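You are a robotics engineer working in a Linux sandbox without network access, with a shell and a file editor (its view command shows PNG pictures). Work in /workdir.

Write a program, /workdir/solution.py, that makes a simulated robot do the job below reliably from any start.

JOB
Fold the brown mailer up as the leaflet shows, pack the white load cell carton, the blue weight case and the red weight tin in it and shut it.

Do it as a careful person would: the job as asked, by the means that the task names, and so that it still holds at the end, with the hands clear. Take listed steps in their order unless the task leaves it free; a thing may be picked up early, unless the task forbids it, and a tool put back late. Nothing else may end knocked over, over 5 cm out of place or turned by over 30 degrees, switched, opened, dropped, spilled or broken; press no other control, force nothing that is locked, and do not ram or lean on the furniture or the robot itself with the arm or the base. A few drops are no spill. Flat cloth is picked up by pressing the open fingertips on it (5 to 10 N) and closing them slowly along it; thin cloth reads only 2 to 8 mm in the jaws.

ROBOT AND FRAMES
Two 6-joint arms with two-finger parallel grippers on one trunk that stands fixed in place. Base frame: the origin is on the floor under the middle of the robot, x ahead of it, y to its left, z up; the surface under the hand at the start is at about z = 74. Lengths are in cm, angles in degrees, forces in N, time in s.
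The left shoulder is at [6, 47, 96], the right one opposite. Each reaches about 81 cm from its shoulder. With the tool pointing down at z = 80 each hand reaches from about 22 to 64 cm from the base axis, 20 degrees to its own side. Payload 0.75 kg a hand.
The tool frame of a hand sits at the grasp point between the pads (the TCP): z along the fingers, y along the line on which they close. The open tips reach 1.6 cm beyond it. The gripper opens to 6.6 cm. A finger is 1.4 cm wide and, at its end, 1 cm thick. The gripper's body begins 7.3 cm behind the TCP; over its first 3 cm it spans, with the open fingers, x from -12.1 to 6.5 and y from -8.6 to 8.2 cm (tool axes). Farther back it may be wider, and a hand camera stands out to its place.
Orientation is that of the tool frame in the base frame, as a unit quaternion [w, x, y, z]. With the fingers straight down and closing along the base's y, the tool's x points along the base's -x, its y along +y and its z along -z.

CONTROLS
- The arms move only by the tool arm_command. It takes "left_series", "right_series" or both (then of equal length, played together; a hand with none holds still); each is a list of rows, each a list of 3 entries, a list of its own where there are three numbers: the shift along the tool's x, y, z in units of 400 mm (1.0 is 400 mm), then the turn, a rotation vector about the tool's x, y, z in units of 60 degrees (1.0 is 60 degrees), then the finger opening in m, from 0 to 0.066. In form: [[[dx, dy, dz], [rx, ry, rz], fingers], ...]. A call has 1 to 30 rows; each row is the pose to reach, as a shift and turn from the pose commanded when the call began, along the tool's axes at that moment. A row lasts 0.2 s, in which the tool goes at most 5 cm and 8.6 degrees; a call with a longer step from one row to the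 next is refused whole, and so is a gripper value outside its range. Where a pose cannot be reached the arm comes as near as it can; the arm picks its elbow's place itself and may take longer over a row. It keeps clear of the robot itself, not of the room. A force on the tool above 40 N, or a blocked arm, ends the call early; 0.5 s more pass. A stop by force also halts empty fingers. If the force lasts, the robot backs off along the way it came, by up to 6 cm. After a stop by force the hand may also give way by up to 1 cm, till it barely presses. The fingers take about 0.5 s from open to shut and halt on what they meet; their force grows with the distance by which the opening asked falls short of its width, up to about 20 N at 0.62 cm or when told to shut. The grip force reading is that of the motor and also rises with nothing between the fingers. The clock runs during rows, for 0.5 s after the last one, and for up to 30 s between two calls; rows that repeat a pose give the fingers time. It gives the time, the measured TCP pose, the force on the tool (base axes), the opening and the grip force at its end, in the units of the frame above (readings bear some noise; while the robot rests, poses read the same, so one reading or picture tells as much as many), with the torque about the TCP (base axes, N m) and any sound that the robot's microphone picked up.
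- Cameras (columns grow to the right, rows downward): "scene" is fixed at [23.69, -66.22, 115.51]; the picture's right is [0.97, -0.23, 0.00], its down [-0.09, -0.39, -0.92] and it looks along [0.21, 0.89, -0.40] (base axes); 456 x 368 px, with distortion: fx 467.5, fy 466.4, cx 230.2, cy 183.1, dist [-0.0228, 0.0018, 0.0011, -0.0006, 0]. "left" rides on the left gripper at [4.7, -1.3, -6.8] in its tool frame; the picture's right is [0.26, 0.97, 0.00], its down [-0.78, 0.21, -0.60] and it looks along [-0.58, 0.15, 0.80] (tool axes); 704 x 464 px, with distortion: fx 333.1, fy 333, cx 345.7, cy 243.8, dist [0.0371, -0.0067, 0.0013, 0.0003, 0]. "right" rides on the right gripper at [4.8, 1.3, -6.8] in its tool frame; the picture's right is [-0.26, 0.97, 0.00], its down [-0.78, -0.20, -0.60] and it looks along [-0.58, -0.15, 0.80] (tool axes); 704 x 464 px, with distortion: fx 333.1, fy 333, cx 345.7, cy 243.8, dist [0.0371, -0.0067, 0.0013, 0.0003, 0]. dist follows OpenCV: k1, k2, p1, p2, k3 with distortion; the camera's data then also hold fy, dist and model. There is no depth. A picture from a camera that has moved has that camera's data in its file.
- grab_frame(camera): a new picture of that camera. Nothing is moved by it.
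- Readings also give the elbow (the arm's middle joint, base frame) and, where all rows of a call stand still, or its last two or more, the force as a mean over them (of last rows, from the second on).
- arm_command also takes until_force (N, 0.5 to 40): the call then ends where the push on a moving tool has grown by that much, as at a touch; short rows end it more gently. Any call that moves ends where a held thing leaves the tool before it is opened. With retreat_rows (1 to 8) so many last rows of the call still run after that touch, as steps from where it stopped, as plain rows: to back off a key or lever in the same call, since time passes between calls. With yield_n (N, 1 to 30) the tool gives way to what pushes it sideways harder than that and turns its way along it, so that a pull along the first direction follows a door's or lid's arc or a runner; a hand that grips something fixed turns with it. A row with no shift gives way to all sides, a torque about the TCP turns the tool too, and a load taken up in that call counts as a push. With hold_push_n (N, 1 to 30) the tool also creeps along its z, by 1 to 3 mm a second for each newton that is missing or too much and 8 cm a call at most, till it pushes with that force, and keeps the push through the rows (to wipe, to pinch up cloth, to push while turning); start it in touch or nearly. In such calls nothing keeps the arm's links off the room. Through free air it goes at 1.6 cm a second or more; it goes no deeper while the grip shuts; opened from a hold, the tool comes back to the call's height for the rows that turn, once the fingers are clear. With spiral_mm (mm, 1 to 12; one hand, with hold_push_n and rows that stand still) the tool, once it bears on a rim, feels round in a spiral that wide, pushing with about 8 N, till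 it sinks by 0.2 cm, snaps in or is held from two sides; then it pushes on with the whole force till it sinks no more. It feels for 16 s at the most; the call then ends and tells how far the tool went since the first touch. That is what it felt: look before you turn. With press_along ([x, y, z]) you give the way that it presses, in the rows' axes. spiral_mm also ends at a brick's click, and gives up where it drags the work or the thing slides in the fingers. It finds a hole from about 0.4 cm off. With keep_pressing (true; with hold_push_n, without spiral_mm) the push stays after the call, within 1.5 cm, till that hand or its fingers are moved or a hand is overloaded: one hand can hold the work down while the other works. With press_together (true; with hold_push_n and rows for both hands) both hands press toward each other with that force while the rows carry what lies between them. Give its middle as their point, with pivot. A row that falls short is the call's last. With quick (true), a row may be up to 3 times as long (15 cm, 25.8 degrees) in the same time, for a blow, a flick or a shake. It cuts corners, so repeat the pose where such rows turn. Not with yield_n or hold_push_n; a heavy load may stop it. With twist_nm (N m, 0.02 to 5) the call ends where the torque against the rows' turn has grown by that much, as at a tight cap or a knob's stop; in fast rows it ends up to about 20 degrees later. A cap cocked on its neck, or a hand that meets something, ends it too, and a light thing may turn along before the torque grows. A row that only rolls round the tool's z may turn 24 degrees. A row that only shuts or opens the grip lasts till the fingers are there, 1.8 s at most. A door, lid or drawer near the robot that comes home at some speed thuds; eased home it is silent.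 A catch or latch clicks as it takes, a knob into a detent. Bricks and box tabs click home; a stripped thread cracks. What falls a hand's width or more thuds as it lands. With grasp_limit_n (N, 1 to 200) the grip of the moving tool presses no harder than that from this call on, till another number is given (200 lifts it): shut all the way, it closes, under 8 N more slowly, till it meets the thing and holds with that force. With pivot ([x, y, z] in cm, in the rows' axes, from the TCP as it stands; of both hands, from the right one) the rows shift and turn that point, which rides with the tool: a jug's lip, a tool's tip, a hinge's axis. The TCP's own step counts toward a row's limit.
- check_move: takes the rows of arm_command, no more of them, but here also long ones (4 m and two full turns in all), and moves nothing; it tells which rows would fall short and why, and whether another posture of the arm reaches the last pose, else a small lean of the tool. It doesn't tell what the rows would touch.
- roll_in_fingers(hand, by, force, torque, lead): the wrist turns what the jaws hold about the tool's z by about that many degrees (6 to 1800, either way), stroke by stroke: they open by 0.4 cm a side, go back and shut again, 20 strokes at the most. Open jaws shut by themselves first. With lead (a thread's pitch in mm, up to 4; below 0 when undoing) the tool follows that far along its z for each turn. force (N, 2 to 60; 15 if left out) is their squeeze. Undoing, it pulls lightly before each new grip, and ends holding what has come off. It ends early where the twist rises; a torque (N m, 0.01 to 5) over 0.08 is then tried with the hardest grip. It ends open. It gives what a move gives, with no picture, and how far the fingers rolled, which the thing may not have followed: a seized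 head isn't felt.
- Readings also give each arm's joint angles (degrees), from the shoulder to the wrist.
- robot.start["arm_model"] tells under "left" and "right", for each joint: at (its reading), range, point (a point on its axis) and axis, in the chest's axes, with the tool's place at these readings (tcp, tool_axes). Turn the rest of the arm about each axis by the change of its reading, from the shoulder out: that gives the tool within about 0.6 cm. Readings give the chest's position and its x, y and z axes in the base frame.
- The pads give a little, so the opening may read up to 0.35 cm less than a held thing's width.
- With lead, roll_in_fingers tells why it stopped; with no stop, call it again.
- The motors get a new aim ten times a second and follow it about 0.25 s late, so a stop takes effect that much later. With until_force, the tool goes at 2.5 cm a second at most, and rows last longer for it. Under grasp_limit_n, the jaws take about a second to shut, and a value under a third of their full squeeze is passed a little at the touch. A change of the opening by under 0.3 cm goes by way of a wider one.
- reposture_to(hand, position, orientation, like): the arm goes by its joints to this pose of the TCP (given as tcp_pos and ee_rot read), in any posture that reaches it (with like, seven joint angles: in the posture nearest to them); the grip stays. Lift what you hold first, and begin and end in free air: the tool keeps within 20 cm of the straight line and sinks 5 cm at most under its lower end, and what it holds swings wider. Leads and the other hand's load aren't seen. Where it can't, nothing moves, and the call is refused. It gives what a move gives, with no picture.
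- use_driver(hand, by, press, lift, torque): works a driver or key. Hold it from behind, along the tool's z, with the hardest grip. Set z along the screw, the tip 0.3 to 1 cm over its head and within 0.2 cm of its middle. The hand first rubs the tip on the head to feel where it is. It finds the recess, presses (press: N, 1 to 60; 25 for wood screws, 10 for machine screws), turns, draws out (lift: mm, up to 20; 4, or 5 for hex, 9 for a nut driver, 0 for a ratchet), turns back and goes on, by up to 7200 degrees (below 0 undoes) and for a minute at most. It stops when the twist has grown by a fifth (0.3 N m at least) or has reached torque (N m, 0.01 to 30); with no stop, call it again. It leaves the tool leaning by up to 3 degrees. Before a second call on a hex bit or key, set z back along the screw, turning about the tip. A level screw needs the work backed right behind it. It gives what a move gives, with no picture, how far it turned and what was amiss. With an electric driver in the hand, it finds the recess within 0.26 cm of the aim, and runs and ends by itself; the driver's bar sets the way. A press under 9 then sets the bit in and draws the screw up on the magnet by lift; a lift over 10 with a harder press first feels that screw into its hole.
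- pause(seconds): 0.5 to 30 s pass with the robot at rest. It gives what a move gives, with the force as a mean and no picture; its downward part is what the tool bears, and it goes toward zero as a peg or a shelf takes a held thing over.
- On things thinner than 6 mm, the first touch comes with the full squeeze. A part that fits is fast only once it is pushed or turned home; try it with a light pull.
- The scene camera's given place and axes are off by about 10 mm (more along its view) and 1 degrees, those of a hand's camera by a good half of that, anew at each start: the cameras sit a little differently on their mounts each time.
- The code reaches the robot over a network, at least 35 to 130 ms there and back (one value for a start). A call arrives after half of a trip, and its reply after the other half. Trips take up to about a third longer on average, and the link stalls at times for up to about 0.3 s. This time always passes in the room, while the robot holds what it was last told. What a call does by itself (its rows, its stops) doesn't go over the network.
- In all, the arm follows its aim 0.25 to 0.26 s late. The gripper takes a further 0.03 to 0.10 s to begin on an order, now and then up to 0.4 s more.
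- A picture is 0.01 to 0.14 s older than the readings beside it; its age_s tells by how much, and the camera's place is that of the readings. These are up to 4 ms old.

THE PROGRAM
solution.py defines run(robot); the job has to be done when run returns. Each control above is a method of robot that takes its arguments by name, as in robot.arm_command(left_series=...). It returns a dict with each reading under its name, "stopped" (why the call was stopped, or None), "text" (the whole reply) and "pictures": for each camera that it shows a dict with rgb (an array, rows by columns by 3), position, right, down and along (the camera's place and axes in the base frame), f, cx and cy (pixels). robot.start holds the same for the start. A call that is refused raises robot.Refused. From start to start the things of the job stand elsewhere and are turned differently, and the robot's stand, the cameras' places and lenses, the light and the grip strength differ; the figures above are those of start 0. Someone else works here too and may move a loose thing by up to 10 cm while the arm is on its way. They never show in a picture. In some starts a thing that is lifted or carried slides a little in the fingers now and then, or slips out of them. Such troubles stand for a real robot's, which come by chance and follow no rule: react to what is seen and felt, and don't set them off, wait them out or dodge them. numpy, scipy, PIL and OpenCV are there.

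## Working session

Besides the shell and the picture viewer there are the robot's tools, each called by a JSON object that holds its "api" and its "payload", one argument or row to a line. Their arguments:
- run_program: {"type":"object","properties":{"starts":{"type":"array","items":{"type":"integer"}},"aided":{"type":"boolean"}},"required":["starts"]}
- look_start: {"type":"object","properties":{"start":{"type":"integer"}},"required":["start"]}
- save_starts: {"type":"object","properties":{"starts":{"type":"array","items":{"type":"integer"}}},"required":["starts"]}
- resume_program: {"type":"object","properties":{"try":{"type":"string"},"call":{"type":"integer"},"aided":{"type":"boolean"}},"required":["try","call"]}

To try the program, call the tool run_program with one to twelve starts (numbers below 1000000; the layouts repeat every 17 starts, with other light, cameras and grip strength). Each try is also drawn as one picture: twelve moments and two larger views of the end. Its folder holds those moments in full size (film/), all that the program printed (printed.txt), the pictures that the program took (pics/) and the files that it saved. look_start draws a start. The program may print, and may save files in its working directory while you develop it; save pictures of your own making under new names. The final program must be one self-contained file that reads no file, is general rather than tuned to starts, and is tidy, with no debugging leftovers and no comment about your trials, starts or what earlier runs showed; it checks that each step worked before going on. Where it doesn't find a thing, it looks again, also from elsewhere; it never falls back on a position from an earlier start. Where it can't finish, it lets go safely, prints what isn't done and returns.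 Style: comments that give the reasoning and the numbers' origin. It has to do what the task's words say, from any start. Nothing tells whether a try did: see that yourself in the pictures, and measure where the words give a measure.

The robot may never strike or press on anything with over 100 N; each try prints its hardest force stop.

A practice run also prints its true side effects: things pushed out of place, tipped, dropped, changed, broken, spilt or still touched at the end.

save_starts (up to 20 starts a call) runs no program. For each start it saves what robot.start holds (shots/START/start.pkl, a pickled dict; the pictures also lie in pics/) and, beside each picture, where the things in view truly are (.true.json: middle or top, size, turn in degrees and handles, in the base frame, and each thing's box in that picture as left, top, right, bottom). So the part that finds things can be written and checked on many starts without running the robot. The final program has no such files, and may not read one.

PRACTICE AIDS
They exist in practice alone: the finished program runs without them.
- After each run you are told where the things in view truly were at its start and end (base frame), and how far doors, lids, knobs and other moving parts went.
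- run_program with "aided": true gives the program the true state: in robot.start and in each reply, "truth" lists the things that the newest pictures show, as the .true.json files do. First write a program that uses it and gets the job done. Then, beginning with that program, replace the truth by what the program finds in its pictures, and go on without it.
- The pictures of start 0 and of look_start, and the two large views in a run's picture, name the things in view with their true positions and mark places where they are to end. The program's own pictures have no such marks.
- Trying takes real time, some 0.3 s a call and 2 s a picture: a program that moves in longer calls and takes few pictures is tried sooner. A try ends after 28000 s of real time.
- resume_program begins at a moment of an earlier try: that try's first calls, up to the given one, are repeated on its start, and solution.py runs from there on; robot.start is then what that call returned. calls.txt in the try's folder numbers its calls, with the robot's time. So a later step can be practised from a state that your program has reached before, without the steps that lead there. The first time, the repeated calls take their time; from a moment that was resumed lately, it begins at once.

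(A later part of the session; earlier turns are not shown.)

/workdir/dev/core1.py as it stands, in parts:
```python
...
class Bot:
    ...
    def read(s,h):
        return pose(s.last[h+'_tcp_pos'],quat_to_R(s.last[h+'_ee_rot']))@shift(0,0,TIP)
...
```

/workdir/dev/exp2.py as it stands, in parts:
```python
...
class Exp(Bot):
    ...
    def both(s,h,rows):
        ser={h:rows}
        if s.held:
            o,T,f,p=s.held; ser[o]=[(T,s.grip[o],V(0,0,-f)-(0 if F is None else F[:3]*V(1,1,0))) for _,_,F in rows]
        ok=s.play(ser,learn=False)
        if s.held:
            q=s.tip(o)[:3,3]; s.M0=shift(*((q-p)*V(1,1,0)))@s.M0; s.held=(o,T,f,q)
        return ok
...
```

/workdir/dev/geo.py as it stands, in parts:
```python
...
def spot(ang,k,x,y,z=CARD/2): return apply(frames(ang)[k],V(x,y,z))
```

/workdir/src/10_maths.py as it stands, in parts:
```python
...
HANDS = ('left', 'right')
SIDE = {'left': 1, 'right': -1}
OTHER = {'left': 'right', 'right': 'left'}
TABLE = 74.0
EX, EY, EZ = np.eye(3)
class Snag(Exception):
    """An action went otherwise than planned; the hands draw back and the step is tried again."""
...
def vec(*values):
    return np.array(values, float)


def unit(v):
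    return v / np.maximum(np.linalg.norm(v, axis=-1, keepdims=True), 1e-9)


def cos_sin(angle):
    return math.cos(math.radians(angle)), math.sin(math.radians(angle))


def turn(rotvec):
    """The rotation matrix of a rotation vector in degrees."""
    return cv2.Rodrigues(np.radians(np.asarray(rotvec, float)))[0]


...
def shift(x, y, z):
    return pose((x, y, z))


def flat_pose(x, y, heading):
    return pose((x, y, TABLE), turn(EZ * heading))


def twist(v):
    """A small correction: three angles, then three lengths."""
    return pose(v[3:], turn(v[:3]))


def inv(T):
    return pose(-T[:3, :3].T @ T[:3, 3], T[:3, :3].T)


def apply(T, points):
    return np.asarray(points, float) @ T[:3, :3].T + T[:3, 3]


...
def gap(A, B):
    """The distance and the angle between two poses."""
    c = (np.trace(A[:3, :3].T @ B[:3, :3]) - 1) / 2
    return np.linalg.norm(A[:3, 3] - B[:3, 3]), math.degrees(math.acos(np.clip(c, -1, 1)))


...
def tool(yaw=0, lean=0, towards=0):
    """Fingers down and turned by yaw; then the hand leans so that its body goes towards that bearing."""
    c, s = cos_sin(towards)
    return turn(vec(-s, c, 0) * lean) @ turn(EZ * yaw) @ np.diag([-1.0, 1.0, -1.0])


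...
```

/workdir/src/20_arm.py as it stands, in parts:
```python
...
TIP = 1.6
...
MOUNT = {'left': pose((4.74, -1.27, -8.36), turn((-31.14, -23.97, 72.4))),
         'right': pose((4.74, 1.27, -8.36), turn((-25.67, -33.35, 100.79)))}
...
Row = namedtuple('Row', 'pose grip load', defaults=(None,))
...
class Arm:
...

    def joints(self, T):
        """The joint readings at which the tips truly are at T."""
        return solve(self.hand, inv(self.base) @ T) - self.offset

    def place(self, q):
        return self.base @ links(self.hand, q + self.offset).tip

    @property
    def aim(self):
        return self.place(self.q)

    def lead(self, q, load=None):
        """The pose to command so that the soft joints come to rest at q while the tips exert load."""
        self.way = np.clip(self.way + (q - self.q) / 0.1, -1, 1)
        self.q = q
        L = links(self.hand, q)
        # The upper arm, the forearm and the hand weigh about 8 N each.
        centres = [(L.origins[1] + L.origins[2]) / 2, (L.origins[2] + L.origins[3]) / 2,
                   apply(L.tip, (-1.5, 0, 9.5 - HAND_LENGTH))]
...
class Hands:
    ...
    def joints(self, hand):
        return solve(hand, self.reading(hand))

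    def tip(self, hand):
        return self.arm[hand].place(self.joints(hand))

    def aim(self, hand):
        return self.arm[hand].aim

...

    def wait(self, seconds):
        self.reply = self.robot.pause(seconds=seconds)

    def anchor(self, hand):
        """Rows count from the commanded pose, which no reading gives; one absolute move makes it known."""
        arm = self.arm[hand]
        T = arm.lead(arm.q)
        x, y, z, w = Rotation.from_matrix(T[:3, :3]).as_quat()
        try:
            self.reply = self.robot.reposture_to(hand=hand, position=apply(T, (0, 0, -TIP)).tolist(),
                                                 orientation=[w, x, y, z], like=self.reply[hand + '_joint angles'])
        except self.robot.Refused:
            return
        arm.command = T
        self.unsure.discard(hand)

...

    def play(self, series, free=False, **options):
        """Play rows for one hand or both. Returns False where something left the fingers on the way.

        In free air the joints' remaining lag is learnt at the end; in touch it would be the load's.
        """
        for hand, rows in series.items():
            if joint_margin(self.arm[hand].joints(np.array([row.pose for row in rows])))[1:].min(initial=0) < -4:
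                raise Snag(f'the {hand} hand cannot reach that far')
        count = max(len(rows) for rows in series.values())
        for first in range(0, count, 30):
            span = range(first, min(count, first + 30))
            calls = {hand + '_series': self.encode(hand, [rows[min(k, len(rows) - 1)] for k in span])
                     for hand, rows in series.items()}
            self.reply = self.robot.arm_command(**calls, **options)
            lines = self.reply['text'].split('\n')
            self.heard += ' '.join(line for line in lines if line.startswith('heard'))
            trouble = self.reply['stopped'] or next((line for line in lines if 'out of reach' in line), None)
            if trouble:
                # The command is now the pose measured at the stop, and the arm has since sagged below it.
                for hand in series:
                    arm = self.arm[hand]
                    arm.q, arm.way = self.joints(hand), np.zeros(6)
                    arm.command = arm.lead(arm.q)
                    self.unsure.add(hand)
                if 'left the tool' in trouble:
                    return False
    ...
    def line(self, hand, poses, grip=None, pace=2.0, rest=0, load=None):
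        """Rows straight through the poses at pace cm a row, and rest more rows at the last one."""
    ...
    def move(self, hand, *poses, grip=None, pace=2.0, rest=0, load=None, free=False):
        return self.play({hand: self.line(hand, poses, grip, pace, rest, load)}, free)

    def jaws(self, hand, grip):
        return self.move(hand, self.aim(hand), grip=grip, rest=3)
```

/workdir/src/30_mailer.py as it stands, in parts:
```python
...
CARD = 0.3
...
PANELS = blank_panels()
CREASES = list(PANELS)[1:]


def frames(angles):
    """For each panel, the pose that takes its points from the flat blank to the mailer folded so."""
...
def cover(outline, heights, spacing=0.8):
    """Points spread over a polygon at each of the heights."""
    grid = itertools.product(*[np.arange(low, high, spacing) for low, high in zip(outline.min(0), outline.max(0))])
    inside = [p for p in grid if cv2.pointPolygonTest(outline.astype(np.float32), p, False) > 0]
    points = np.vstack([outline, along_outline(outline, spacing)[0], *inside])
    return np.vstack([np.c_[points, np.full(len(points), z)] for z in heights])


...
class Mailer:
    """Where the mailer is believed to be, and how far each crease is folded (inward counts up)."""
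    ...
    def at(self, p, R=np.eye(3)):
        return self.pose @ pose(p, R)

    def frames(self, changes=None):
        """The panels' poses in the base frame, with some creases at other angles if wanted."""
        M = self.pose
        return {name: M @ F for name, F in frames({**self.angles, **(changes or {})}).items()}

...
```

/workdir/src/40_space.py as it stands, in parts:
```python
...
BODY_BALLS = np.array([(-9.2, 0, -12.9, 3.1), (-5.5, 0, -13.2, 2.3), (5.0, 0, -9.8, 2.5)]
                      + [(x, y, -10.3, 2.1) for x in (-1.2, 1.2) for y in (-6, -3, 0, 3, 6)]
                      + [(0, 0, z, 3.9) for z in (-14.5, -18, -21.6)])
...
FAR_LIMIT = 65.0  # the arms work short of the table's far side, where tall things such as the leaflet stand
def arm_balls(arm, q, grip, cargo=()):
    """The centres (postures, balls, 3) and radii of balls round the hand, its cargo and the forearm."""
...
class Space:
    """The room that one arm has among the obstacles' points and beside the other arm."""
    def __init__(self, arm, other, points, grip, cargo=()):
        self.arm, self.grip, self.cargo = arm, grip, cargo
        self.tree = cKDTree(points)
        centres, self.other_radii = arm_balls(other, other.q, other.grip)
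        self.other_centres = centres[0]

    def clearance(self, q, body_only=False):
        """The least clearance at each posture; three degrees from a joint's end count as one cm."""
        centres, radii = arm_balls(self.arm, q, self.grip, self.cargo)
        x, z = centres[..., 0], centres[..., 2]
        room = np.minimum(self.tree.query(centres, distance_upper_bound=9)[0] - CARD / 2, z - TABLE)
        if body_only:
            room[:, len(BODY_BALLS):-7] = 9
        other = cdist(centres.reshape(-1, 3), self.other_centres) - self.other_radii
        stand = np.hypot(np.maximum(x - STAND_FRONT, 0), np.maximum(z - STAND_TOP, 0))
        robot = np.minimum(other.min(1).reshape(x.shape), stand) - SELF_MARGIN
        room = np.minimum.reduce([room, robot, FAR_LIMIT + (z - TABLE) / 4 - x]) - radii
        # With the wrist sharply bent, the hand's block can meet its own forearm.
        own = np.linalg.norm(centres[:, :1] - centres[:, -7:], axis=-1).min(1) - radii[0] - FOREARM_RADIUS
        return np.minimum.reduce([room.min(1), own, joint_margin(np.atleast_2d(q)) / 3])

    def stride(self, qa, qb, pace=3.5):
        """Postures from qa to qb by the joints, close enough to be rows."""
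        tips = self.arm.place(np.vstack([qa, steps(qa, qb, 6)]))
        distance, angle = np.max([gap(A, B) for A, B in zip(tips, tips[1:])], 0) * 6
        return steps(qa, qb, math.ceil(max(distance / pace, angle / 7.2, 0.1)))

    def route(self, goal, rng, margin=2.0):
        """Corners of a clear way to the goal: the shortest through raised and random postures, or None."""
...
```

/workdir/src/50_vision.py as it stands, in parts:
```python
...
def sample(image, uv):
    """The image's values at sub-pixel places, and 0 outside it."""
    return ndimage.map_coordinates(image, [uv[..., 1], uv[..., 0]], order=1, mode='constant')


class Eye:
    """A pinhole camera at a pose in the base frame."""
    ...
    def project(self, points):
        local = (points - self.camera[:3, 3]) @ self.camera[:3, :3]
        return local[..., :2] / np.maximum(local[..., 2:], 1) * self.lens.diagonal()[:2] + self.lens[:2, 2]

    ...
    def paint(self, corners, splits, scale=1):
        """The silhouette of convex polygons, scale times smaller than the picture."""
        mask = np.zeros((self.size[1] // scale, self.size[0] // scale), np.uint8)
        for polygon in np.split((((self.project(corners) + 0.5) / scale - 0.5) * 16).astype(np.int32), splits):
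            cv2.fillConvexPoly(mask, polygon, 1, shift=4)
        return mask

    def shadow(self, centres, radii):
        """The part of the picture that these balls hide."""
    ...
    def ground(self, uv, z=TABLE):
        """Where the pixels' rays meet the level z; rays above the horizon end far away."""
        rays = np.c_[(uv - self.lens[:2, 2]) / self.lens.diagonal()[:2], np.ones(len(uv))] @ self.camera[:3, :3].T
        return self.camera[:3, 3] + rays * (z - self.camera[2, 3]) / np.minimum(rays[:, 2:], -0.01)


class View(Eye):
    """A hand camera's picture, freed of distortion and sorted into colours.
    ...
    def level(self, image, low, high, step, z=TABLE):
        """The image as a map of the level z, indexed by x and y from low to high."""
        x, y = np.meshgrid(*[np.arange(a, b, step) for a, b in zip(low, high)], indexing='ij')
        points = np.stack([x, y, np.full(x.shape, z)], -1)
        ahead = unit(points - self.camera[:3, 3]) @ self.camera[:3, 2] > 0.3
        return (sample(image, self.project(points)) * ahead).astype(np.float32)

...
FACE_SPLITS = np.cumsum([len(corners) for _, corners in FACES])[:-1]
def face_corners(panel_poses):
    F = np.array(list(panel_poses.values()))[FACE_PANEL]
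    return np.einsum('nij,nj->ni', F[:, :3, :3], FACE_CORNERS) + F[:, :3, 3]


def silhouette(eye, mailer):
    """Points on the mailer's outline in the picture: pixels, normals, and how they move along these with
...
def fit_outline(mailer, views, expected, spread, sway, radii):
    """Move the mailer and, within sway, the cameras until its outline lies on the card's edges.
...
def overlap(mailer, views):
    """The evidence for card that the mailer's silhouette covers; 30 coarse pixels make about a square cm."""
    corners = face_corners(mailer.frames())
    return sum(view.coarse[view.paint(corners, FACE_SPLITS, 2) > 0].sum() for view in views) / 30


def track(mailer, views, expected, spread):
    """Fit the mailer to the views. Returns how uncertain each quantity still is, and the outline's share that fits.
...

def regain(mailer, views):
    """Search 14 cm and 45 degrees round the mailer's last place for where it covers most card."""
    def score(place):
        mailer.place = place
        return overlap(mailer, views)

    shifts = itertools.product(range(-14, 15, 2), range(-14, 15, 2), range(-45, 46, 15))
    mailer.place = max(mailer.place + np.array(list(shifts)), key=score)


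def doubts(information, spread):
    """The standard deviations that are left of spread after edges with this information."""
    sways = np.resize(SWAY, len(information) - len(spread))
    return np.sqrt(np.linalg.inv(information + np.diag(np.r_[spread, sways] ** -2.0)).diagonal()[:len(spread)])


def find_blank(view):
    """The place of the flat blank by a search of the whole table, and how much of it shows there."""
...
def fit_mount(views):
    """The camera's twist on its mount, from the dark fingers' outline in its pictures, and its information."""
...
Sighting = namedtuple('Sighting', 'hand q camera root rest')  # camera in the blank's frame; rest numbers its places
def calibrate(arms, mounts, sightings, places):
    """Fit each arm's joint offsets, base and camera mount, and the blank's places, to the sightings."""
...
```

```bash
cd /workdir; for r in 037 038; do grep -n "^def run" -A14 runs/${r}_start4/solution.py; cat runs/${r}_start4/printed.txt | cut -c1-150; done; cat runs/052_start4/printed.txt | cut -c1-150 | head -30; cat runs/055_start4/printed.txt | cut -c1-150
```

```text
329:def run(robot):
330-    b=Exp(robot); h,o='right','left'
331-    side(b,'L',end=250); latch(b,'L'); b.shot('scene'); b.say('free',o); b.ckpt('sideL')
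   catch z0 -0.05 z -0.03 [-0.62  0.39]
 513 caught  l [-0.2 21.2  0.1] e [-0.2 -0.4  0. ] F [ 4  2 -4] g 0.0 M [ 0.3 -0.2] 1 0 Louter=1 Ltop=-0 Linner=-0
 518 30 [ 0 16 14] 0.0 l [ 0.1 20.5  2.5] e [ 0.1 -0.2  0.3] F [-2  8  5] g 0.0 M [0.1 0. ] 0 0 Louter=-0 Ltop=15 Linner=16
 521 50 [ 0 26 24] 0.0 l [ 0.1 17.4  2.3] e [ 0.1 -0.4  0.5] F [-6  8  5] g 0.0 M [0.2 0. ] -1 0 Louter=6 Ltop=25 Linner=19
 524 70 [20 26 24] 0.7 l [ 0.1 16.2  5.2] e [ 0.1 -0.3  0.7] F [ 0  4 -4] g 0.0 M [0.2 0.1] -1 0 Louter=32 Ltop=14 Linner=8
 527 100 [50 26 24] 1.7 l [-0.1 13.   7.7] e [-0.1 -0.2  0.3] F [ 1  2 -4] g 0.0 M [0.1 0. ] 0 0 Louter=58 Ltop=16 Linner=10
 533 140 [90 26 24] 0.6 l [-0.1  9.4  7.7] e [-0.1  0.5 -0.2] F [-6  6  3] g 2.9 M [0.1 0. ] 0 0 Louter=91 Ltop=25 Linner=15
 538 180 [91 47 42] -1.3 l [0.1 8.3 6.4] e [ 0.1  0.5 -0.2] F [-6  6  3] g 3.6 M [0.1 0. ] 0 0 Louter=91 Ltop=75 Linner=14
 544 220 [91 67 62] -1.7 l [0.1 7.2 4.7] e [ 0.1 -0.2  0.2] F [2 0 7] g 3.2 M [0.1 0. ] 0 0 Louter=89 Ltop=90 Linner=33
   !! ['stopped in row 3 (left hand): the held thing left the tool; the commanded pose is now the measured one']
   !! ['stopped in row 3 (left hand): the held thing left the tool; the commanded pose is now the measured one']
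 548 250 [91 81 78] -0.9 l [0.1 7.5 3.3] e [0. 0. 0.] F [-2  2  1] g 2.6 M [0.1 0. ] 0 0 Louter=88 Ltop=90 Linner=61
   !! ['stopped in row 3 (left hand): the held thing left the tool; the commanded pose is now the measured one']
 551 2.0 3.2 l [0.1 7.7 2.2] e [ 0.  -0.4  0.9] F [ 1 -4  7] g 2.1 M [ 0.1 -0. ] 0 0 Louter=89 Ltop=87 Linner=77
 552 1.5 13.4 l [0.1 7.7 2.2] e [ 0.1 -0.5  1.2] F [ 3 -4 15] g 1.7 M [ 0.1 -0. ] 0 0 Louter=90 Ltop=78 Linner=90
   !! ['stopped in row 3 (left hand): the held thing left the tool; the commanded pose is now the measured one']
   !! ['heard: click, click']
 555 1.0 0.7 l [-0.1  8.2  0.9] e [-0.2 -0.2  0. ] F [-2  1  3] g 1.1 M [ 0.1 -0. ] 0 0 Louter=90 Ltop=82 Linner=99
 556 0.7 17.3 l [-0.2  8.2  1. ] e [-0.3 -0.2  0.1] F [ 4 -6  1] g 0.9 M [-0.  0.] 0 0 Louter=90 Ltop=82 Linner=98
 558 1.1 1.1 l [-0.3  8.3  0.9] e [-0.3 -0.1  0. ] F [ 5 -7 -4] g 1.2 M [-0.   0.1] 1 0 Louter=90 Ltop=82 Linner=98
 559 2.4 0.5 l [-0.4  8.8  1.1] e [-0.2  0.1 -0.1] F [ 5 -6 -5] g 2.4 M [-0.1 -0. ] 1 0 Louter=90 Ltop=82 Linner=98
 565 10      l [0.  8.6 6.1] e [0.  0.2 0. ] F [ 0  2 16] g 0.0 M [ 0.  -0.1] 1 0 Louter=90 Ltop=82 Linner=97
 567 18      l [0.  8.5 6.1] e [ 0.   0.1 -0. ] F [ 0  1 22] g 0.0 M [ 0.  -0.1] 1 0 Louter=90 Ltop=82 Linner=97
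 568 free    l [0.  8.5 9. ] e [ 0.   0.1 -0.1] F [ 1  0 -4] g 0.0 M [ 0.  -0.1] 1 0 Lbear=89 Louter=90 Ltop=82 back~83 Linner=97 Lwing~8 Lfear=89 lid
CKPT sideL 283
349:def run(robot):
350-    b=Exp(robot); h,o='right','left'; b.sync()
351-    b.fly(o,b.W(o,(-3,22,14),tool(0))); drag(b,h,(35,9))
352-    l=pick(b,h,'W'); put(b,h,'W',(44,-21),0,l,3.4,z=78)
353-    l=pick(b,h,'B'); put(b,h,'B',(60,-24),90,l,4.4,z=78)
354-    b.fly(h,b.W(h,(0,-8.5,8.5),tool(0)),g=3,z=84); pinch(b,h); b.held=None; drag(b,h,(35,0)); b.ckpt('parked')
355-    for k,p,w in (('B',(2.6,-2.5),5.6),('R',(-2.1,-2.7),4.4),('W',(.4,3.55),3.4)):
356-        l=pick(b,h,k,k=='B'); put(b,h,k,apply(b.M0,V(*p,0)),b.things['brown mailer']['yaw']+90,l,w,floor=.3); b.shot('right'); b.sync()
357-        t=b.things[ITEMS[k][0]]; print(k,apply(inv(b.M0),V(*t['centre'])),t['yaw'],t['tilt'],b.M0[:2,3]); b.shot('scene')
358-    b.ckpt('packed')
box [35.   9.2] 0.0
pick W 5 340.0 22
 587 grip    r [ 18.4 -18.5   0.4] e [ 0.1  0.1 -0.1] F [-3 -3  1] g 3.3 M [-0.3  0.2] -1 0 
 595 down    r [  9.2 -30.2   0.6] e [ 0.1 -0.   0.1] F [-4 -3  2] g 3.3 M [-0.4  0.2] -2 0 
pick B -32 97.0 38
   !! ['right hand out of reach, approached as far as the arm can: row 20 (row 20: joint 2 at its end (1 is at the shoulder); short by 0.6 cm and 3.0 
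   !! ['right hand out of reach, approached as far as the arm can: row 1 (row 1: joint 2 at its end (1 is at the shoulder); short by 1.3 cm and 2.0 de
   !! ['right hand out of reach, approached as far as the arm can: row 1 (row 1: joint 2 at its end (1 is at the shoulder); short by 0.7 cm and 1.0 de
   !! ['right hand out of reach, approached as far as the arm can: row 1 (row 1: joint 2 at its end (1 is at the shoulder); short by 2.8 cm and 5.0 de
 607 grip    r [ 24.  -19.4   7.5] e [0. 0. 0.] F [-8 -3  1] g 0.0 M [-0.4  0.2] -2 0 
 615 down    r [ 25.2 -33.1   0.9] e [ 0.2 -0.   0.2] F [-4 -1  3] g 0.0 M [-0.4  0.2] -2 0 
 629 pinch   r [ 0.2 -8.3  2.6] e [0.2 0.2 0.1] F [5 7 8] g 0.9 M [-0.6  0.1] 0 0 
box [34.1 -0.1] 1.0
CKPT parked 318
pick B 0 367.0 38
 643 grip    r [27.9 -9.   1. ] e [0.3 0.1 0.3] F [-1 -1  1] g 5.5 M [ 2.3 -0.1] 2 49 
   !! ['stopped in row 3 (right hand): the force on the tool passed its limit at 40 N (the readings are from after the stop); the commanded pose is no
 652 down    r [ 3.4 -1.5  3.9] e [0. 0. 0.] F [-2 -2  6] g 5.5 M [0.1 1.3] 0 0 
B [ 2.8 -2.9  1.1] 94.0 0 [33.6  0.2]
pick R 9 30 15
 664 grip    r [ 21.5 -16.3   0.3] e [ 0.   0.1 -0.1] F [-2 -2  3] g 4.2 M [ 0.1 -0.1] -1 4 
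   !! ['stopped in row 2 (right hand): the arm was blocked (hand on something outside); the commanded pose is now the measured one']
   !! ['stopped in row 8 (right hand): the arm was blocked (hand on something outside); the commanded pose is now the measured one']
   !! ['stopped in row 20 (right hand): the arm was blocked (hand on something outside); the commanded pose is now the measured one']
 676 down    r [ 5.4 -4.8  5. ] e [0. 0. 0.] F [4 6 0] g 4.2 M [-10.5   8.6] 0 0 
   !! ['stopped in row 5 (right hand): the arm was blocked (hand on something outside); the commanded pose is now the measured one']
R [ 15.3 -15.    0.8] -112.0 0 [23.2 10.1]
pick W 8 360.0 15
 687 grip    r [ 20.7 -31.2   0.4] e [-0.1  0.1 -0.1] F [-4 -1  5] g 3.3 M [0.1 0.4] 1 0 
   !! ['right hand out of reach, approached as far as the arm can: row 25 (row 25: joint 2 at its end (1 is at the shoulder); short by 0.4 cm and 0.0 
   !! ['right hand out of reach, approached as far as the arm can: row 2 (row 2: joint 2 at its end (1 is at the shoulder); short by 1.1 cm and 0.0 de
   !! ['right hand out of reach, approached as far as the arm can: row 7 (row 7: joint 2 at its end (1 is at the shoulder); short by 0.5 cm and 0.0 de
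 698 down    r [2.3 1.4 6.4] e [0. 0. 0.] F [ -2 -10  11] g 3.3 M [0.8 8.3] 5 0 
   !! ['right hand out of reach, approached as far as the arm can: row 1 (row 1: joint 2 at its end (1 is at the shoulder); short by 1.3 cm and 1.0 de
   !! ['right hand out of reach, approached as far as the arm can: row 5 (row 5: joint 2 at its end (1 is at the shoulder); short by 1.1 cm and 1.0 de
W [ 0.61 -6.78  3.6 ] -175.0 79 [24.  18.4]
CKPT packed 357
[35.3 -0.2  0. ] 78.8
room 1.0 [0]
 712 at       r [18.3 -5.1 13.7] e [0.  0.1 0. ] F [-8 -3  4] g 4.5 dM [0. 0. 0.] 0 back=84 lid=-51 tuck=0 Lwing=8 Rwing=-1
 717 [50, -48] r [15.4 -5.2 16.1] e [0.2 0.  0.3] F [ 5  1 -4] g 0.2 dM [0.1 0.  0. ] 0 back=84 lid=-46 tuck=46 Lwing=8 Rwing=-1
 722 [120, -40] r [10.9 -5.1 14.7] e [0.2 0.1 0.2] F [2 1 4] g 0.2 dM [ 0.1 -0.1  1. ] 0 back=84 lid=-39 tuck=119 Lwing=8 Rwing=-1
 746 [74, -44] r [13.2 -5.  16.2] e [0.1 0.2 0.1] F [-5 -1  3] g 0.2 dM [-0.1  0.   1. ] 0 back=84 lid=-44 tuck=75 Lwing=8 Rwing=-1
 749 free     r [ 12.9 -10.2  16.9] e [0.2 0.  0. ] F [ 6  2 -5] g 3.0 dM [0. 0. 0.] 0 back=84 lid=-44 tuck=71 Lwing=8 Rwing=-1
room 2.1 [1]
 756 at       r [ 10.9 -10.4   9.8] e [-0.1  0.1 -0. ] F [-5 -1  4] g 4.5 dM [0. 0. 0.] 0 back=84 lid=-44 tuck=71 Lwing~8 Rwing=-1
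 760 [50, -44.2] r [ 9.6 -9.6 11.6] e [ 0.  -0.1  0.1] F [ 2  0 -4] g 0.2 dM [ 0.1  0.  -1. ] 0 back=84 lid=-44 tuck=71 Lwing=8 Rwing=50
 766 [120, -40.2] r [ 9.1 -6.3 12.1] e [0.1 0.  0.2] F [ -6 -11   2] g 0.2 dM [ 0.3  0.1 -1. ] 0 back=84 lid=-40 tuck=71 Lwing=8 Rwing=119
 789 [72, -41.2] r [ 9.  -8.6 12.2] e [ 0.1 -0.   0.2] F [ 4  6 -3] g 0.2 dM [ 0.  -0.1  0. ] 0 back=84 lid=-42 tuck=71 Lwing=8 Rwing=72
 793 free     r [  6.4 -10.   16. ] e [-0.1  0.  -0.1] F [ 5  5 -2] g 3.0 dM [0. 0. 0.] 0 back=84 lid=-42 tuck=71 Lwing=8 Rwing=71
room -2.3 [4]
 802 at       l [10.5 10.5 10.3] e [ 0.  0. -0.] F [-5  3  2] g 4.5 dM [0. 0. 0.] 0 back=84 lid=-42 tuck=71 Lwing=8 Rwing=71
 807 [50, -41.8] l [ 9.3  9.4 11.8] e [ 0.  -0.1  0.2] F [ 0  0 -4] g 0.2 dM [ 0.2 -0.2  2. ] 0 back=84 lid=-43 tuck=71 Lwing=50 Rwing=70
 812 [120, -37.8] l [ 8.6  6.  12.2] e [-0.1 -0.3  0.2] F [-6 10  1] g 0.2 dM [ 0.4 -0.2  2. ] 0 back=84 lid=-38 tuck=71 Lwing=119 Rwing=70
 836 [72, -37.8] l [ 8.6  8.5 12.4] e [ 0.1 -0.1  0.2] F [ 5 -6 -1] g 0.2 dM [ 0.3 -0.1  2. ] 0 back=84 lid=-39 tuck=71 Lwing=72 Rwing=70
 842 [70, 26] l [ 1.7  8.5 10.7] e [ 0.1 -0.1 -0. ] F [-2  3  3] g 0.2 dM [0.3 0.  3. ] 0 back=84 lid=23 tuck=71 Lwing=67 Rwing=70
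 865 [70, 8]  l [ 3.4  8.6 12. ] e [ 0.1 -0.   0.1] F [-1  0 -4] g 0.2 dM [0.3 0.1 3. ] 0 back=84 lid=5 tuck=71 Lwing=68 Rwing=70
 869 free     l [-0.5 10.2 13.9] e [0.3 0.  0. ] F [ 2 -5 -4] g 3.0 dM [0. 0. 0.] 0 back=84 lid=5 tuck=71 Lwing=68 Rwing=70
CKPT creased 396
45 [7.6 6.2 5.7 4.9 5.  5.5]
-45 [6.6 6.1 5.7 4.9 5.  5.5]
 884 [5. 2.]  l [ 6.2  8.4 14.5] e [ 0.3  0.2 -0. ] F [-7  4  1] g 3.0 dM [0. 0. 0.] 0 back~84 lid=5 tuck=71 Lwing=68 Rwing=70
 886 [7. 0.]  l [ 6.   7.  14.3] e [ 0.6  0.3 -0.2] F [0 2 2] g 3.0 dM [ 0.  0. -1.] 0 back~84 lid=13 tuck=71 Lwing=70 Rwing=71
 888 [25  0]  l [ 3.5  7.1 13. ] e [0.4 0.4 0.2] F [ 7 -4 -1] g 3.0 dM [-0.8  0.   0. ] 0 back~84 lid=26 tuck=71 Lwing=75 Rwing=72
 890 [45  0]  l [ 1.2  7.1 11.5] e [0.3 0.5 0.2] F [ 7 -4 -2] g 3.0 dM [-2.6 -0.1  1. ] 0 back~84 lid=26 tuck=71 Lwing=82 Rwing=84
 893 [66  0]  l [-0.8  7.1  9.7] e [0.4 0.6 0.5] F [ 6 -4 -2] g 3.0 dM [-5.  -0.2  1. ] 0 back~84 lid=33 tuck~71 Lwing=80 Rwing=81
 896 one      l [-0.9  7.   9.9] e [0.1 0.2 0.4] F [-5  6  1] g 3.3 dM [-7.3 -0.4  0. ] 0 back=85 lid=11 tuck=71 Lwing=70 Rwing=71
[33.9 -1.   7. ]
 953 stop     l [ 6.9 -1.2  3.6] e [ 0.2 -0.   0.5] F [11 -8 -4] g 6.0 dM [ 0.  -0.1  0. ] 0 front~84 back=85 lid=46 tuck~71 Lwing=87 Rwing=87
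{(10, 1): 0.5, (10, -1): -0.7, (17, 1): 0.8, (17, -1): -2.0, (24, 1): 0.8, (24, -1): -0.3}
(17, 1)
 960 [46.9  0.7] r [-2.2 -1.4 14.1] e [0.  0.1 0.2] F [-2 -6  1] g 4.0 dM [-0.1 -0.1  0. ] 0 front~84 back=85 lid=44 tuck=71 Lwing=86 Rwing=87
 963 [48.   1.8] r [-1.5 -1.8 12.8] e [ 0.4 -0.3 -0. ] F [-1  1  4] g 4.2 dM [ 0.  -0.2  1. ] 0 front~84 back=85 lid=44 tuck=91 Lwing=86 Rwing=87
 966 [48.   2.7] r [-0.8 -1.7 12. ] e [ 0.5 -0.2 -0. ] F [-5 -5  2] g 4.1 dM [ 0.  -0.1  1. ] 0 front~84 back=85 lid=45 tuck=108 Lwing=87 Rwing=87
 968 [50.   3.1] r [-0.7 -1.9 11.4] e [ 0.5 -0.4 -0. ] F [-2 -1  5] g 3.7 dM [ 0.  -0.1  1. ] 0 front=84 back=85 lid=49 tuck=118 Lwing=87 Rwing=87
 970 [62.  3.] r [-1.6 -1.9 10.1] e [ 0.6 -0.4  0.3] F [2 5 0] g 3.7 dM [ 0.  -0.1  1. ] 0 front=84 back=85 lid=58 tuck=117 Lwing=88 Rwing=88
 973 [74.   2.9] r [-2.2 -1.8  8.2] e [ 0.7 -0.3  0.2] F [-2  2  3] g 3.8 dM [0. 0. 1.] 0 front=84 back=85 lid=71 tuck=118 Lwing=88 Rwing=88
 976 [78.   2.9] r [-3.3 -1.6  8.4] e [ 0.4 -0.1  0.2] F [-2 -4  2] g 4.3 dM [-0.2  0.   0. ] 0 front=84 back=85 lid=76 tuck=91 Lwing=88 Rwing=88
 978 [86.   2.9] r [-3.5 -1.6  8. ] e [ 0.3 -0.1  0. ] F [-4 -6  4] g 4.3 dM [-0.2  0.   0. ] 0 front=84 back=85 lid=86 tuck=89 Lwing=89 Rwing=89
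 980 [94.   2.9] r [-3.8 -1.9  6.4] e [ 0.1 -0.4 -0.3] F [4 8 0] g 4.3 dM [-0.3 -0.3  0. ] 0 front=84 back=86 lid=96 tuck=82 Lwing=89 Rwing=89
1004 free     r [-4.  -1.4 12.8] e [-0.   0.1  0.1] F [ 1  1 -5] g 4.3 dM [-0.3 -0.4  0. ] 0 front=84 back=86 lid=96 tuck=82 Lwing=89 Rwing=89
1036 later    r [-3.4 -0.9 13.6] e [0.2 0.2 0.9] F [ 0  2 -2] g 4.3 dM [0. 0. 0.] 0 front=84 back=86 lid=96 tuck=82 Lwing=89 Rwing=89
CKPT shut 434
```

```bash
cd /workdir
python - <<'E'
import re
p='/workdir/src/40_space.py'; s=open(p).read()
s=s.replace('''        self.tree = cKDTree(points)
''','''        self.tree = cKDTree(np.vstack([points[points[:, 2] > TABLE + 0.45], (0, 0, 0)]))  # flat card counts as table
''')
s=s.replace('''    def clearance(self, q, body_only=False):
        """The least clearance at each posture; three degrees from a joint's end count as one cm."""
        centres, radii = arm_balls(self.arm, q, self.grip, self.cargo)
        x, z = centres[..., 0], centres[..., 2]
        room = np.minimum(self.tree.query(centres, distance_upper_bound=9)[0] - CARD / 2, z - TABLE)
        if body_only:
            room[:, len(BODY_BALLS):-7] = 9
''','''    def clearance(self, q, touching=()):
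        """The least clearance at each posture; three degrees from a joint's end count as one cm.

        touching names what the fingers are meant to meet: the 'table', 'things' or both.
        """
        centres, radii = arm_balls(self.arm, q, self.grip, self.cargo)
        x, z = centres[..., 0], centres[..., 2]
        rooms = {'things': self.tree.query(centres, distance_upper_bound=9)[0] - CARD / 2, 'table': z - TABLE - CARD}
        for kind in touching:
            rooms[kind][:, len(BODY_BALLS):-7] = 9
        room = np.minimum(*rooms.values())
''')
open(p,'w').write(s)
p='/workdir/src/20_arm.py'; s=open(p).read()
s=s.replace('''    def wait(self, seconds):
        self.reply = self.robot.pause(seconds=seconds)
''','''    def call(self, control, **arguments):
        """Use one of the robot's controls, and note its readings and what the microphone heard."""
        try:
            self.reply = getattr(self.robot, control)(**arguments)
        except self.robot.Refused as refusal:
            self.unsure.update(HANDS)
            raise Snag(f'{control} was refused: {refusal}')
        self.heard += ' '.join(line for line in self.reply['text'].split('\\n') if line.startswith('heard'))

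    def wait(self, seconds):
        self.call('pause', seconds=seconds)
''')
s=s.replace('''            self.reply = self.robot.reposture_to(hand=hand, position=apply(T, (0, 0, -TIP)).tolist(),
                                                 orientation=[w, x, y, z], like=self.reply[hand + '_joint angles'])
        except self.robot.Refused:
            return
''','''            self.call('reposture_to', hand=hand, position=apply(T, (0, 0, -TIP)).tolist(), orientation=[w, x, y, z],
                      like=self.reply[hand + '_joint angles'])
        except Snag:
            return
''')
s=s.replace('''            self.reply = self.robot.arm_command(**calls, **options)
            lines = self.reply['text'].split('\\n')
            self.heard += ' '.join(line for line in lines if line.startswith('heard'))
''','''            self.call('arm_command', **calls)
            lines = self.reply['text'].split('\\n')
''').replace('def play(self, series, free=False, **options):','def play(self, series, free=False):')
open(p,'w').write(s)
E
cat > src/55_table.py <<'E'


# ---------------------------------------------------------------------------------------------- the table

ITEM_HEIGHT = 1.7
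BEARINGS = np.array([cos_sin(angle) for angle in range(0, 360, 10)])
FINGER_CORNERS = np.array([(x * wide, y * thick, -back) for back, wide, thick in ((0, 0.7, 0.9), (2, 1.3, 1.0))
                           for x in (-1, 1) for y in (-1, 1)])

Grip = namedtuple('Grip', 'pose width lean')  # the hand's pose in the item's frame


def support(R, normal):
    """How far from a plane with this normal the tips' frame lies when the shut fingers, turned by R, touch it."""
    return -(FINGER_CORNERS @ R.T @ normal).min()


class Item:
    """One of the things to pack, and where it was last seen: x, y and the heading of its length."""

    def __init__(self, name, colour, length, width, rounding, slot):
        self.name, self.colour, self.length, self.width, self.slot = name, colour, length, width, slot
        self.outline = np.sign(BEARINGS.round(3)) * (vec(length, width) / 2 - rounding) + BEARINGS * rounding
        self.headings = range(0, 360, 15 if length == width else 180)  # turns that make no difference
        self.place, self.level = None, 0.0  # level: how far above the table it stands

    def pose(self):
        return shift(0, 0, self.level) @ flat_pose(*self.place)

    def prism(self, low=0.0, high=ITEM_HEIGHT):
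        return np.vstack([np.c_[self.outline, np.full(len(self.outline), z)] for z in (low, high)])

    def points(self):
        return apply(self.pose(), cover(cv2.convexHull(self.outline.astype(np.float32))[:, 0], (0.6, 1.5), 0.7))

    def grips(self):
        """Ways to hold it through its middle. The hand leans about the closing line, so the pads stay flat."""
        spans = [(0, self.width)] + [(90, self.length)] * (self.width < self.length < 6)
        grips = []
        for (across, width), heading, lean in itertools.product(spans, self.headings, range(-36, 37, 6)):
            R = turn(EZ * (across + heading)) @ tool(0, lean, 180)
            depth = (ITEM_HEIGHT / 2 - support(R, EZ) - 0.2) / -R[2, 2]  # the tips stay 0.2 above the ground
            grips.append(Grip(pose(EZ * ITEM_HEIGHT / 2 + R[:, 2] * depth, R), width, abs(lean)))
        return grips

    def cargo(self, grip):
        """Balls that cover it, in the frame of the tips that hold it."""
        centres = apply(inv(grip.pose), np.c_[self.outline[::3] * 0.8, np.full(12, ITEM_HEIGHT / 2)])
        return [np.c_[centres, np.full(12, 1.0)]]

    def candidates(self, view):
        """The places of all blobs in the view that have this item's colour and size, each with its misfit."""
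        mask = cv2.morphologyEx((getattr(view, self.colour) > 0.5).astype(np.uint8), cv2.MORPH_CLOSE, np.ones((3, 3)))
        prism = self.prism(self.level + 0.1, self.level + ITEM_HEIGHT)
        for contour in cv2.findContours(mask, cv2.RETR_LIST, cv2.CHAIN_APPROX_SIMPLE)[0]:
            hull = cv2.convexHull(contour)
            footprint = view.ground(hull[:, 0], TABLE + self.level + ITEM_HEIGHT * 0.7)[:, :2].astype(np.float32)
            distance = np.linalg.norm(np.r_[footprint.mean(0), TABLE] - view.camera[:3, 3])
            if distance > 55 or not 0.55 < cv2.contourArea(footprint) / (self.length * self.width) < 2:
                continue
            # All three have a white top or label, which tape rolls and spacers lack.
            inside = cv2.fillConvexPoly(np.zeros_like(mask), hull, 1)
            if view.white[inside > 0].mean() < (0.75 if self.colour == 'white' else 0.12):
                continue
            if self.colour == 'white' and (view.red + view.blue)[cv2.dilate(inside, np.ones((7, 7))) > 0].mean() > 0.08:
                continue
            centre, sides, angle = cv2.minAreaRect(footprint)
            extents = (hull[:, 0] @ BEARINGS.T).max(0) + 0.5

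            def misfits(place):
                reach = (view.project(apply(flat_pose(*place), prism)) @ BEARINGS.T).max(0)
                return (reach - extents) * distance / view.lens[0, 0]

            fit = least_squares(misfits, (*centre, angle + 90 * (sides[0] < sides[1])), loss='soft_l1', f_scale=0.2,
                                x_scale=(1, 1, 15))
            yield math.sqrt((fit.fun ** 2).mean()), fit.x

    def locate(self, views):
        """Take the place that fits best; a true sighting fits to 0.3 cm. Returns whether there was one."""
        found = [pair for view in views for pair in self.candidates(view) if pair[0] < 0.3]
        if found:
            self.place = min(found, key=lambda pair: pair[0])[1]
        return bool(found)


class Table:
    """Whatever else stands on the table: a block of cells that count as solid until a camera sees through them."""

    LOW, HIGH, LEVELS = (20, -62), (66, 62), (0.5, 2.0, 3.5, 5.0, 6.5)

    def __init__(self):
        self.cells = np.stack(np.meshgrid(*map(np.arange, self.LOW, self.HIGH), indexing='ij'), -1)
        self.mat = np.zeros(self.cells.shape[:2], bool)
        self.solid = np.ones((len(self.LEVELS), *self.mat.shape), bool)

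    def carve(self, view, known):
        """Free the cells through which the view shows the mat or the known things' silhouette."""
        clear = np.maximum(view.mat, cv2.dilate(known, np.ones((19, 19))))
        clear = cv2.erode(cv2.dilate(clear, np.ones((5, 5))), np.ones((11, 11)))  # grain goes, small parts grow
        self.mat |= view.level(view.mat, self.LOW, self.HIGH, 1) > 0.9
        for solid, z in zip(self.solid, self.LEVELS):
            solid &= view.level(clear, self.LOW, self.HIGH, 1, TABLE + z) < 0.9

    @property
    def edge(self):
        """The x of the mat's near edge."""
        return self.LOW[0] + np.argmax(self.mat.sum(1) > 25)

    def points(self):
        standing = np.logical_and.accumulate(self.solid) & (self.cells[..., 0] > self.edge + 1)
        return np.vstack([np.c_[self.cells[solid], np.full(solid.sum(), TABLE + z)]
                          for solid, z in zip(standing, self.LEVELS)])
E
cat > src/60_worker.py <<'E'


# ---------------------------------------------------------------------------------------------- moving and looking

STAND_BY = {hand: pose((33, 45 * SIDE[hand], 102), tool(-15 * SIDE[hand])) for hand in HANDS}
Hold = namedtuple('Hold', 'hand pose force tip')


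class Worker(Hands):
    """Moves the hands about the table, and keeps track of what lies on it."""

    def __init__(self, robot):
        super().__init__(robot)
        self.rng = np.random.default_rng(0)
        self.table, self.mailer = Table(), None
        # Sizes as measured in pictures; the slots in the box leave room for the fingers and the lid's flaps.
        self.items = [Item('white load cell carton', 'white', 8.8, 3.4, 0.05, (0.4, 3.55, 0)),
                      Item('blue weight case', 'blue', 5.6, 4.4, 0.5, (2.6, -2.5, 90)),
                      Item('red weight tin', 'red', 4.4, 4.4, 2.2, (-2.3, -2.7, 0))]
        self.outcomes = [{}]  # what may have become of the creases since the last look, the likeliest first
        self.slack = dict.fromkeys(CREASES, 0.01)  # how far each crease may move while others are worked
        self.mounts, self.sightings, self.rests = {}, [], []
        self.held = None  # the hand that keeps the mailer from sliding

    def space(self, hand, grip=None, changes=None, cargo=(), without=None):
        points = [self.table.points()]
        points += [item.points() for item in self.items if item.place is not None and item is not without]
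        if self.mailer:
            points += [self.mailer.points(outcome) for outcome in ([changes] if changes else self.outcomes)]
        arm = self.arm[hand]
        return Space(arm, self.arm[OTHER[hand]], np.vstack(points), arm.grip if grip is None else grip, cargo)

    def fly(self, hand, T, grip=None, cargo=(), pace=3.5):
        """Go to T through free air; the jaws take their new opening on the way."""
        self.release(hand)
        if hand in self.unsure:
            self.anchor(hand)
        arm = self.arm[hand]
        grip = arm.grip if grip is None else grip
        space = self.space(hand, max(grip, arm.grip, self.width(hand)), cargo=cargo)
        corners = space.route(arm.joints(T), self.rng)
        if corners is None:
            raise Snag(f'the {hand} hand has no clear way')
        path = np.vstack([space.stride(a, b, pace) for a, b in zip(corners, corners[1:])])
        arm.bias *= 0.5
        return self.play({hand: [Row(P, grip) for P in arm.place(path)] + [Row(T, grip)]}, free=True)

    def stand_by(self, *hands):
        for hand in hands:
            if gap(self.aim(hand), STAND_BY[hand])[0] > 1:
                self.fly(hand, STAND_BY[hand])

    def rise(self, hand, height, pace=1.5):
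        return self.move(hand, shift(0, 0, height) @ self.aim(hand), pace=pace)

    def roomiest(self, hand, options, stages):
        """The option that leaves the hand's body most room; a stage is (an option's pose, grip, changed creases)."""
        room = np.min([self.space(hand, grip, changes).clearance(
            self.arm[hand].joints(np.array([pose_of(option) for option in options])), ('table', 'things'))
            for pose_of, grip, changes in stages], 0)
        return options[int(np.argmax(np.minimum(room, 2.5)))]

    def touch(self, hand, T, force):
        """Lower the fingertips on a level surface expected at T and press. Returns the pose at which they rest."""
        self.move(hand, shift(0, 0, 0.7) @ T, rest=1, free=True)
        for _ in range(3):
            # 3 N sink a free hand by a third of a cm or so; one that stays higher has met the surface.
            self.move(hand, T, pace=0.3, rest=1, load=-3 * EZ)
            above = self.tip(hand)[2, 3] - T[2, 3]
            T = shift(0, 0, above) @ T
            if above > 0.6:
                raise Snag(f'something lies under the {hand} hand')
            if above > -0.12:
                break
        # The last bit of the way has to lead down, or the joints' friction would be allowed for the wrong way.
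        self.arm[hand].q = self.arm[hand].joints(shift(0, 0, 0.2) @ T)
        self.move(hand, T, pace=0.1, rest=2, load=-force * EZ)
        return T

    def hold(self, hand, spot, R, force):
        """Press the mailer on the table at that spot, and see how it lies now."""
        T = self.mailer.at((*spot, CARD + support(R, EZ)), R)
        if not (self.held and self.held.hand == hand and gap(self.held.pose, T)[0] < 2 > gap(self.held.pose, T)[1] / 5):
            self.release(*HANDS)
            if self.space(hand, 0).clearance(self.arm[hand].joints(shift(0, 0, 5) @ T))[0] < 2:
                self.stand_by(OTHER[hand])
            self.fly(hand, shift(0, 0, 5) @ T, 0)
            self.held = Hold(hand, self.touch(hand, T, force), force, self.tip(hand)[:3, 3])
            self.confirm()

    def release(self, *hands):
        if self.held and self.held.hand in hands:
            hand, self.held = self.held.hand, None
            if self.width(hand) > 0.5:
                self.jaws(hand, 2.5)
            self.move(hand, self.aim(hand) @ shift(0, 0, -1.5), self.aim(hand) @ shift(0, 0, -7), pace=1.5)

    def picture(self, hand):
        view = View(self.robot.grab_frame(camera=hand)['pictures'][hand], self.arm[hand])
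        view.grip = self.width(hand)
        return view

    def viewpoints(self, hand, target, distances, tilt, count=600):
        """Postures with room round them from which the camera sees the target just above the fingertips."""
        arm = self.arm[hand]
        sight = unit(arm.mount[:3, :3] @ vec(0, -0.3, 1))
        aiming = turn(unit(np.cross(sight, EZ)) * math.degrees(math.acos(sight[2])))
        poses = []
        for yaw, lean, towards, distance in self.rng.uniform((-180, 0, -180, distances[0]),
                                                             (180, 1, 180, distances[1]), (count, 4)):
            R = tool(yaw, tilt * math.sqrt(lean), towards)
            poses.append(pose(target - distance * R[:, 2], R @ aiming) @ shift(*-arm.mount[:3, 3]))
        q = arm.joints(np.array(poses))
        q = q[self.space(hand, 6.6).clearance(q) > 2.5]
        return q[np.argsort(abs(q - arm.q).max(1))]

    def view_from(self, hand, q):
        self.fly(hand, self.arm[hand].place(q), 6.6)
        return self.picture(hand)

    def glance(self, spot, hands=HANDS, distances=(34, 42), tilt=25):
        """A view of that spot on the table, steeply from above if an arm can get there."""
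        for steepness in (tilt, tilt + 15, tilt + 30):
            for hand in sorted(hands, key=lambda hand: -SIDE[hand] * spot[1]):
                postures = self.viewpoints(hand, vec(*spot[:2], TABLE), distances, steepness)
                if len(postures):
                    return self.view_from(hand, postures[0])
        raise Snag('no camera gets a view of that spot')

    def best_view(self, hands, doubt, wanted):
        """The view that promises to bring the doubts about the mailer closest to what is wanted."""
        guess, choices = Mailer(self.mailer.place), []
        states = [self.mailer.guess(self.outcomes[0]) - doubt * k * (np.arange(len(doubt)) > 2) for k in (0, 1)]
        guess.state = states[0]
        centre = (guess.points().min(0) + guess.points().max(0)) / 2
        for hand in hands:
            arm, other = self.arm[hand], self.arm[OTHER[hand]]
            postures = self.viewpoints(hand, centre, (26, 38), 50)
            for q in postures[:90:3]:
                eye = Eye(self.lens, self.size, arm.place(q) @ arm.mount)
                hidden = sum(eye.shadow(centres[0], radii) for centres, radii in
                             (arm_balls(arm, q, 6.6), arm_balls(other, other.q, other.grip)))
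                cost = abs(q - arm.q).max() / 150
                for guess.state in states:
                    uv, _, by_state, by_camera = silhouette(eye, guess)
                    behind = eye.ground(uv)[:, 0]  # the card shows against the mat only
                    rows = np.c_[by_state, by_camera][(sample(hidden, uv) == 0) & (behind > self.table.edge)
                                                      & (behind < FAR_LIMIT)]
                    cost += np.log1p((doubts(rows.T @ rows / 3 ** 2, doubt) / wanted) ** 2).sum() / 2
                choices.append((cost, hand, q))
        if not choices:
            raise Snag('no camera gets a view of the mailer')
        return self.view_from(*min(choices, key=lambda choice: choice[0])[1:])

    def look(self, *names):
        """Find where the mailer lies and which outcome came about; the named creases are wanted to 4 degrees."""
        mailer, views = self.mailer, []
        hands = [OTHER[self.held.hand]] if self.held else HANDS
        moved = {name for outcome in self.outcomes for name in outcome}
        self.slack.update(dict.fromkeys(moved, 4.0))
        spread = np.r_[1.0, 1.0, 3.0, [12.0 if name in moved else self.slack[name] for name in CREASES]]
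        wanted = np.r_[0.2, 0.2, 0.8, [4.0 if name in names else 14.0 for name in CREASES]]
        guesses, doubt = [mailer.guess(outcome) for outcome in self.outcomes], spread
        for _ in range(4):
            views.append(self.best_view(hands, doubt, wanted))
            doubt, share = recognise(mailer, views, guesses, spread)
            if share < 0.66:  # someone has moved it, or a flap is not where it was
                mailer.state = guesses[0]
                regain(mailer, views)
                spread = np.r_[1.5, 1.5, 5.0, np.maximum(spread[3:], np.where(spread[3:] > 1, 12, 2))]
                doubt, share = recognise(mailer, views, [np.r_[mailer.place, g[3:]] for g in guesses], spread)
            if share < 0.66:
                doubt = spread
            elif (doubt <= wanted).all():
                break
        if share < 0.5:
            mailer.state = guesses[0]
            raise Snag('the mailer cannot be made out')
        self.outcomes = [{}]
        return views

    def confirm(self, *names):
        """Look once more just before acting: someone may have moved the mailer while the arms were on their way."""
        before = self.mailer.pose
        self.look(*names)
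        distance, angle = gap(before, self.mailer.pose)
        if distance > 1.5 or angle > 6:
            raise Snag('the mailer has moved')

    def sight(self, view):
        """Note where the camera stood relative to the flat blank, whose outline serves as a calibration target."""
        view.camera = self.arm[view.hand].place(view.q) @ self.arm[view.hand].mount
        blank = Mailer(self.mailer.place)
        information, share = fit_outline(blank, [view], blank.state, np.full(len(blank.state), 1e-3),
                                         vec(4, 4, 4, 2, 2, 2), (30, 20, 12, 8, 5, 3, 3))
        if share > 0.6:
            floor = np.diag(vec(0.1, 0.1, 0.1, 0.05, 0.05, 0.05) ** 2)
            covariance = np.linalg.inv(information[-6:, -6:] + 0.05 * np.eye(6)) + floor
            self.sightings.append(Sighting(view.hand, view.q, inv(blank.pose) @ view.camera,
                                           np.linalg.cholesky(np.linalg.inv(covariance)).T, len(self.rests) - 1))
        return share > 0.6

    def gauge(self, count):
        """Calibrate both arms from count views each of the flat blank, from postures as unlike as may be."""
        self.rests.append(self.mailer.place)
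        views = []
        for hand in HANDS:
            self.stand_by(OTHER[hand])
            wanted = len(self.sightings) + count
            for _ in range(2 * count):
                postures = self.viewpoints(hand, apply(self.mailer.pose, BLANK_CENTRE), (27, 38), 50)
                if len(self.sightings) == wanted or not len(postures):
                    break
                earlier = [seen.q for seen in self.sightings + views if seen.hand == hand] or [self.arm[hand].q]
                novelty = cdist(postures, earlier, 'seuclidean', V=vec(1, 1, 1, 4, 2, 12)).min(1)
                views.append(self.view_from(hand, postures[novelty.argmax()]))
                if not self.sight(views[-1]):
                    self.refit(views[-1])
                self.recalibrate()
        return views

    def refit(self, view):
        """Where the outline did not fit, search the whole view; a blank found elsewhere has been moved."""
        view.camera = self.arm[view.hand].place(view.q) @ self.arm[view.hand].mount
        place, score = find_blank(view)
        if score > 0.3:
            self.mailer.place = vec(*place)
            self.rests.append(self.mailer.place)
            self.sight(view)

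    def recalibrate(self):
        while self.sightings:
            misfits, rests = calibrate(self.arm, self.mounts, self.sightings, self.rests)
            if misfits.max() < 7:  # true sightings miss by 1 to 3 standard deviations
                self.rests, self.mailer.place = rests, rests[-1]
                return
            del self.sightings[misfits.argmax()]

    def survey(self):
        """Find the blank, calibrate the arms on it, and map the table."""
        spots = {'left': [(42, 22), (46, 45)], 'right': [(45, -12), (44, -38), (54, -28)]}
        views = []
        for hand in HANDS:
            self.stand_by(OTHER[hand])
            views += [self.glance(spot, [hand]) for spot in spots[hand]]
        self.lens, self.size = views[0].lens, views[0].size
        for hand in HANDS:
            self.mounts[hand] = fit_mount([view for view in views if view.hand == hand])
            self.arm[hand].mount = MOUNT[hand] @ twist(self.mounts[hand][0])
        for view in views:
            place, score = find_blank(view)
            if score > 0.3:
                break
        else:
            raise Snag('no flat blank in sight')
        self.mailer = Mailer(place)
        views += self.gauge(6)
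        for view in views:
            view.camera = self.arm[view.hand].place(view.q) @ self.arm[view.hand].mount
        for item in self.items:
            item.locate(views)
        self.chart(views)

    def chart(self, views):
        for view in views:
            known = view.paint(face_corners(self.mailer.frames()), FACE_SPLITS)
            for item in self.items:
                if item.place is not None:
                    hull = cv2.convexHull(view.project(apply(item.pose(), item.prism())).astype(np.int32))
                    cv2.fillConvexPoly(known, hull, 1)
            self.table.carve(view, known.astype(np.float32))
E
git -C /workdir status 2>/dev/null | head -1; mv src/60_job.py dev/old_60_job.py
python - <<'E'
p='/workdir/src/30_mailer.py'; s=open(p).read()
s=s.replace('''    @property
    def pose(self):
        return flat_pose(*self.place)
''','''    def guess(self, changes):
        return np.r_[self.place, list({**self.angles, **changes}.values())]

    @property
    def pose(self):
        return flat_pose(*self.place)
''')
s=s.replace('''CREASES = list(PANELS)[1:]
''','''CREASES = list(PANELS)[1:]
BLANK_CENTRE = vec(5.3, 0, 0)  # of its area; no corner lies more than 23.2 from it
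''')
open(p,'w').write(s)
p='/workdir/src/50_vision.py'; s=open(p).read()
s=s.replace('''def regain(mailer, views):''','''def recognise(mailer, views, guesses, spread):
    """Track the mailer from each guessed state that is not plainly wrong, and keep the fit that covers most card."""
    cameras, fits, place, bar = [view.camera for view in views], [], guesses[0][:3], -np.inf
    for guess in guesses:
        mailer.state = np.r_[place, guess[3:]]
        if overlap(mailer, views) > bar:
            doubt, share = track(mailer, views, guess, spread)
            fits.append((overlap(mailer, views) + 30 * share, mailer.state, doubt, share))
            if len(fits) == 1 and share > 0.66:
                place = mailer.place
                mailer.state = np.r_[place, guess[3:]]
                bar = overlap(mailer, views) - 10
            for view, camera in zip(views, cameras):
                view.camera = camera
    _, mailer.state, doubt, share = max(fits, key=lambda fit: fit[0])
    return doubt, share


def regain(mailer, views):''')
open(p,'w').write(s)
E
```

```text
(no output)
```

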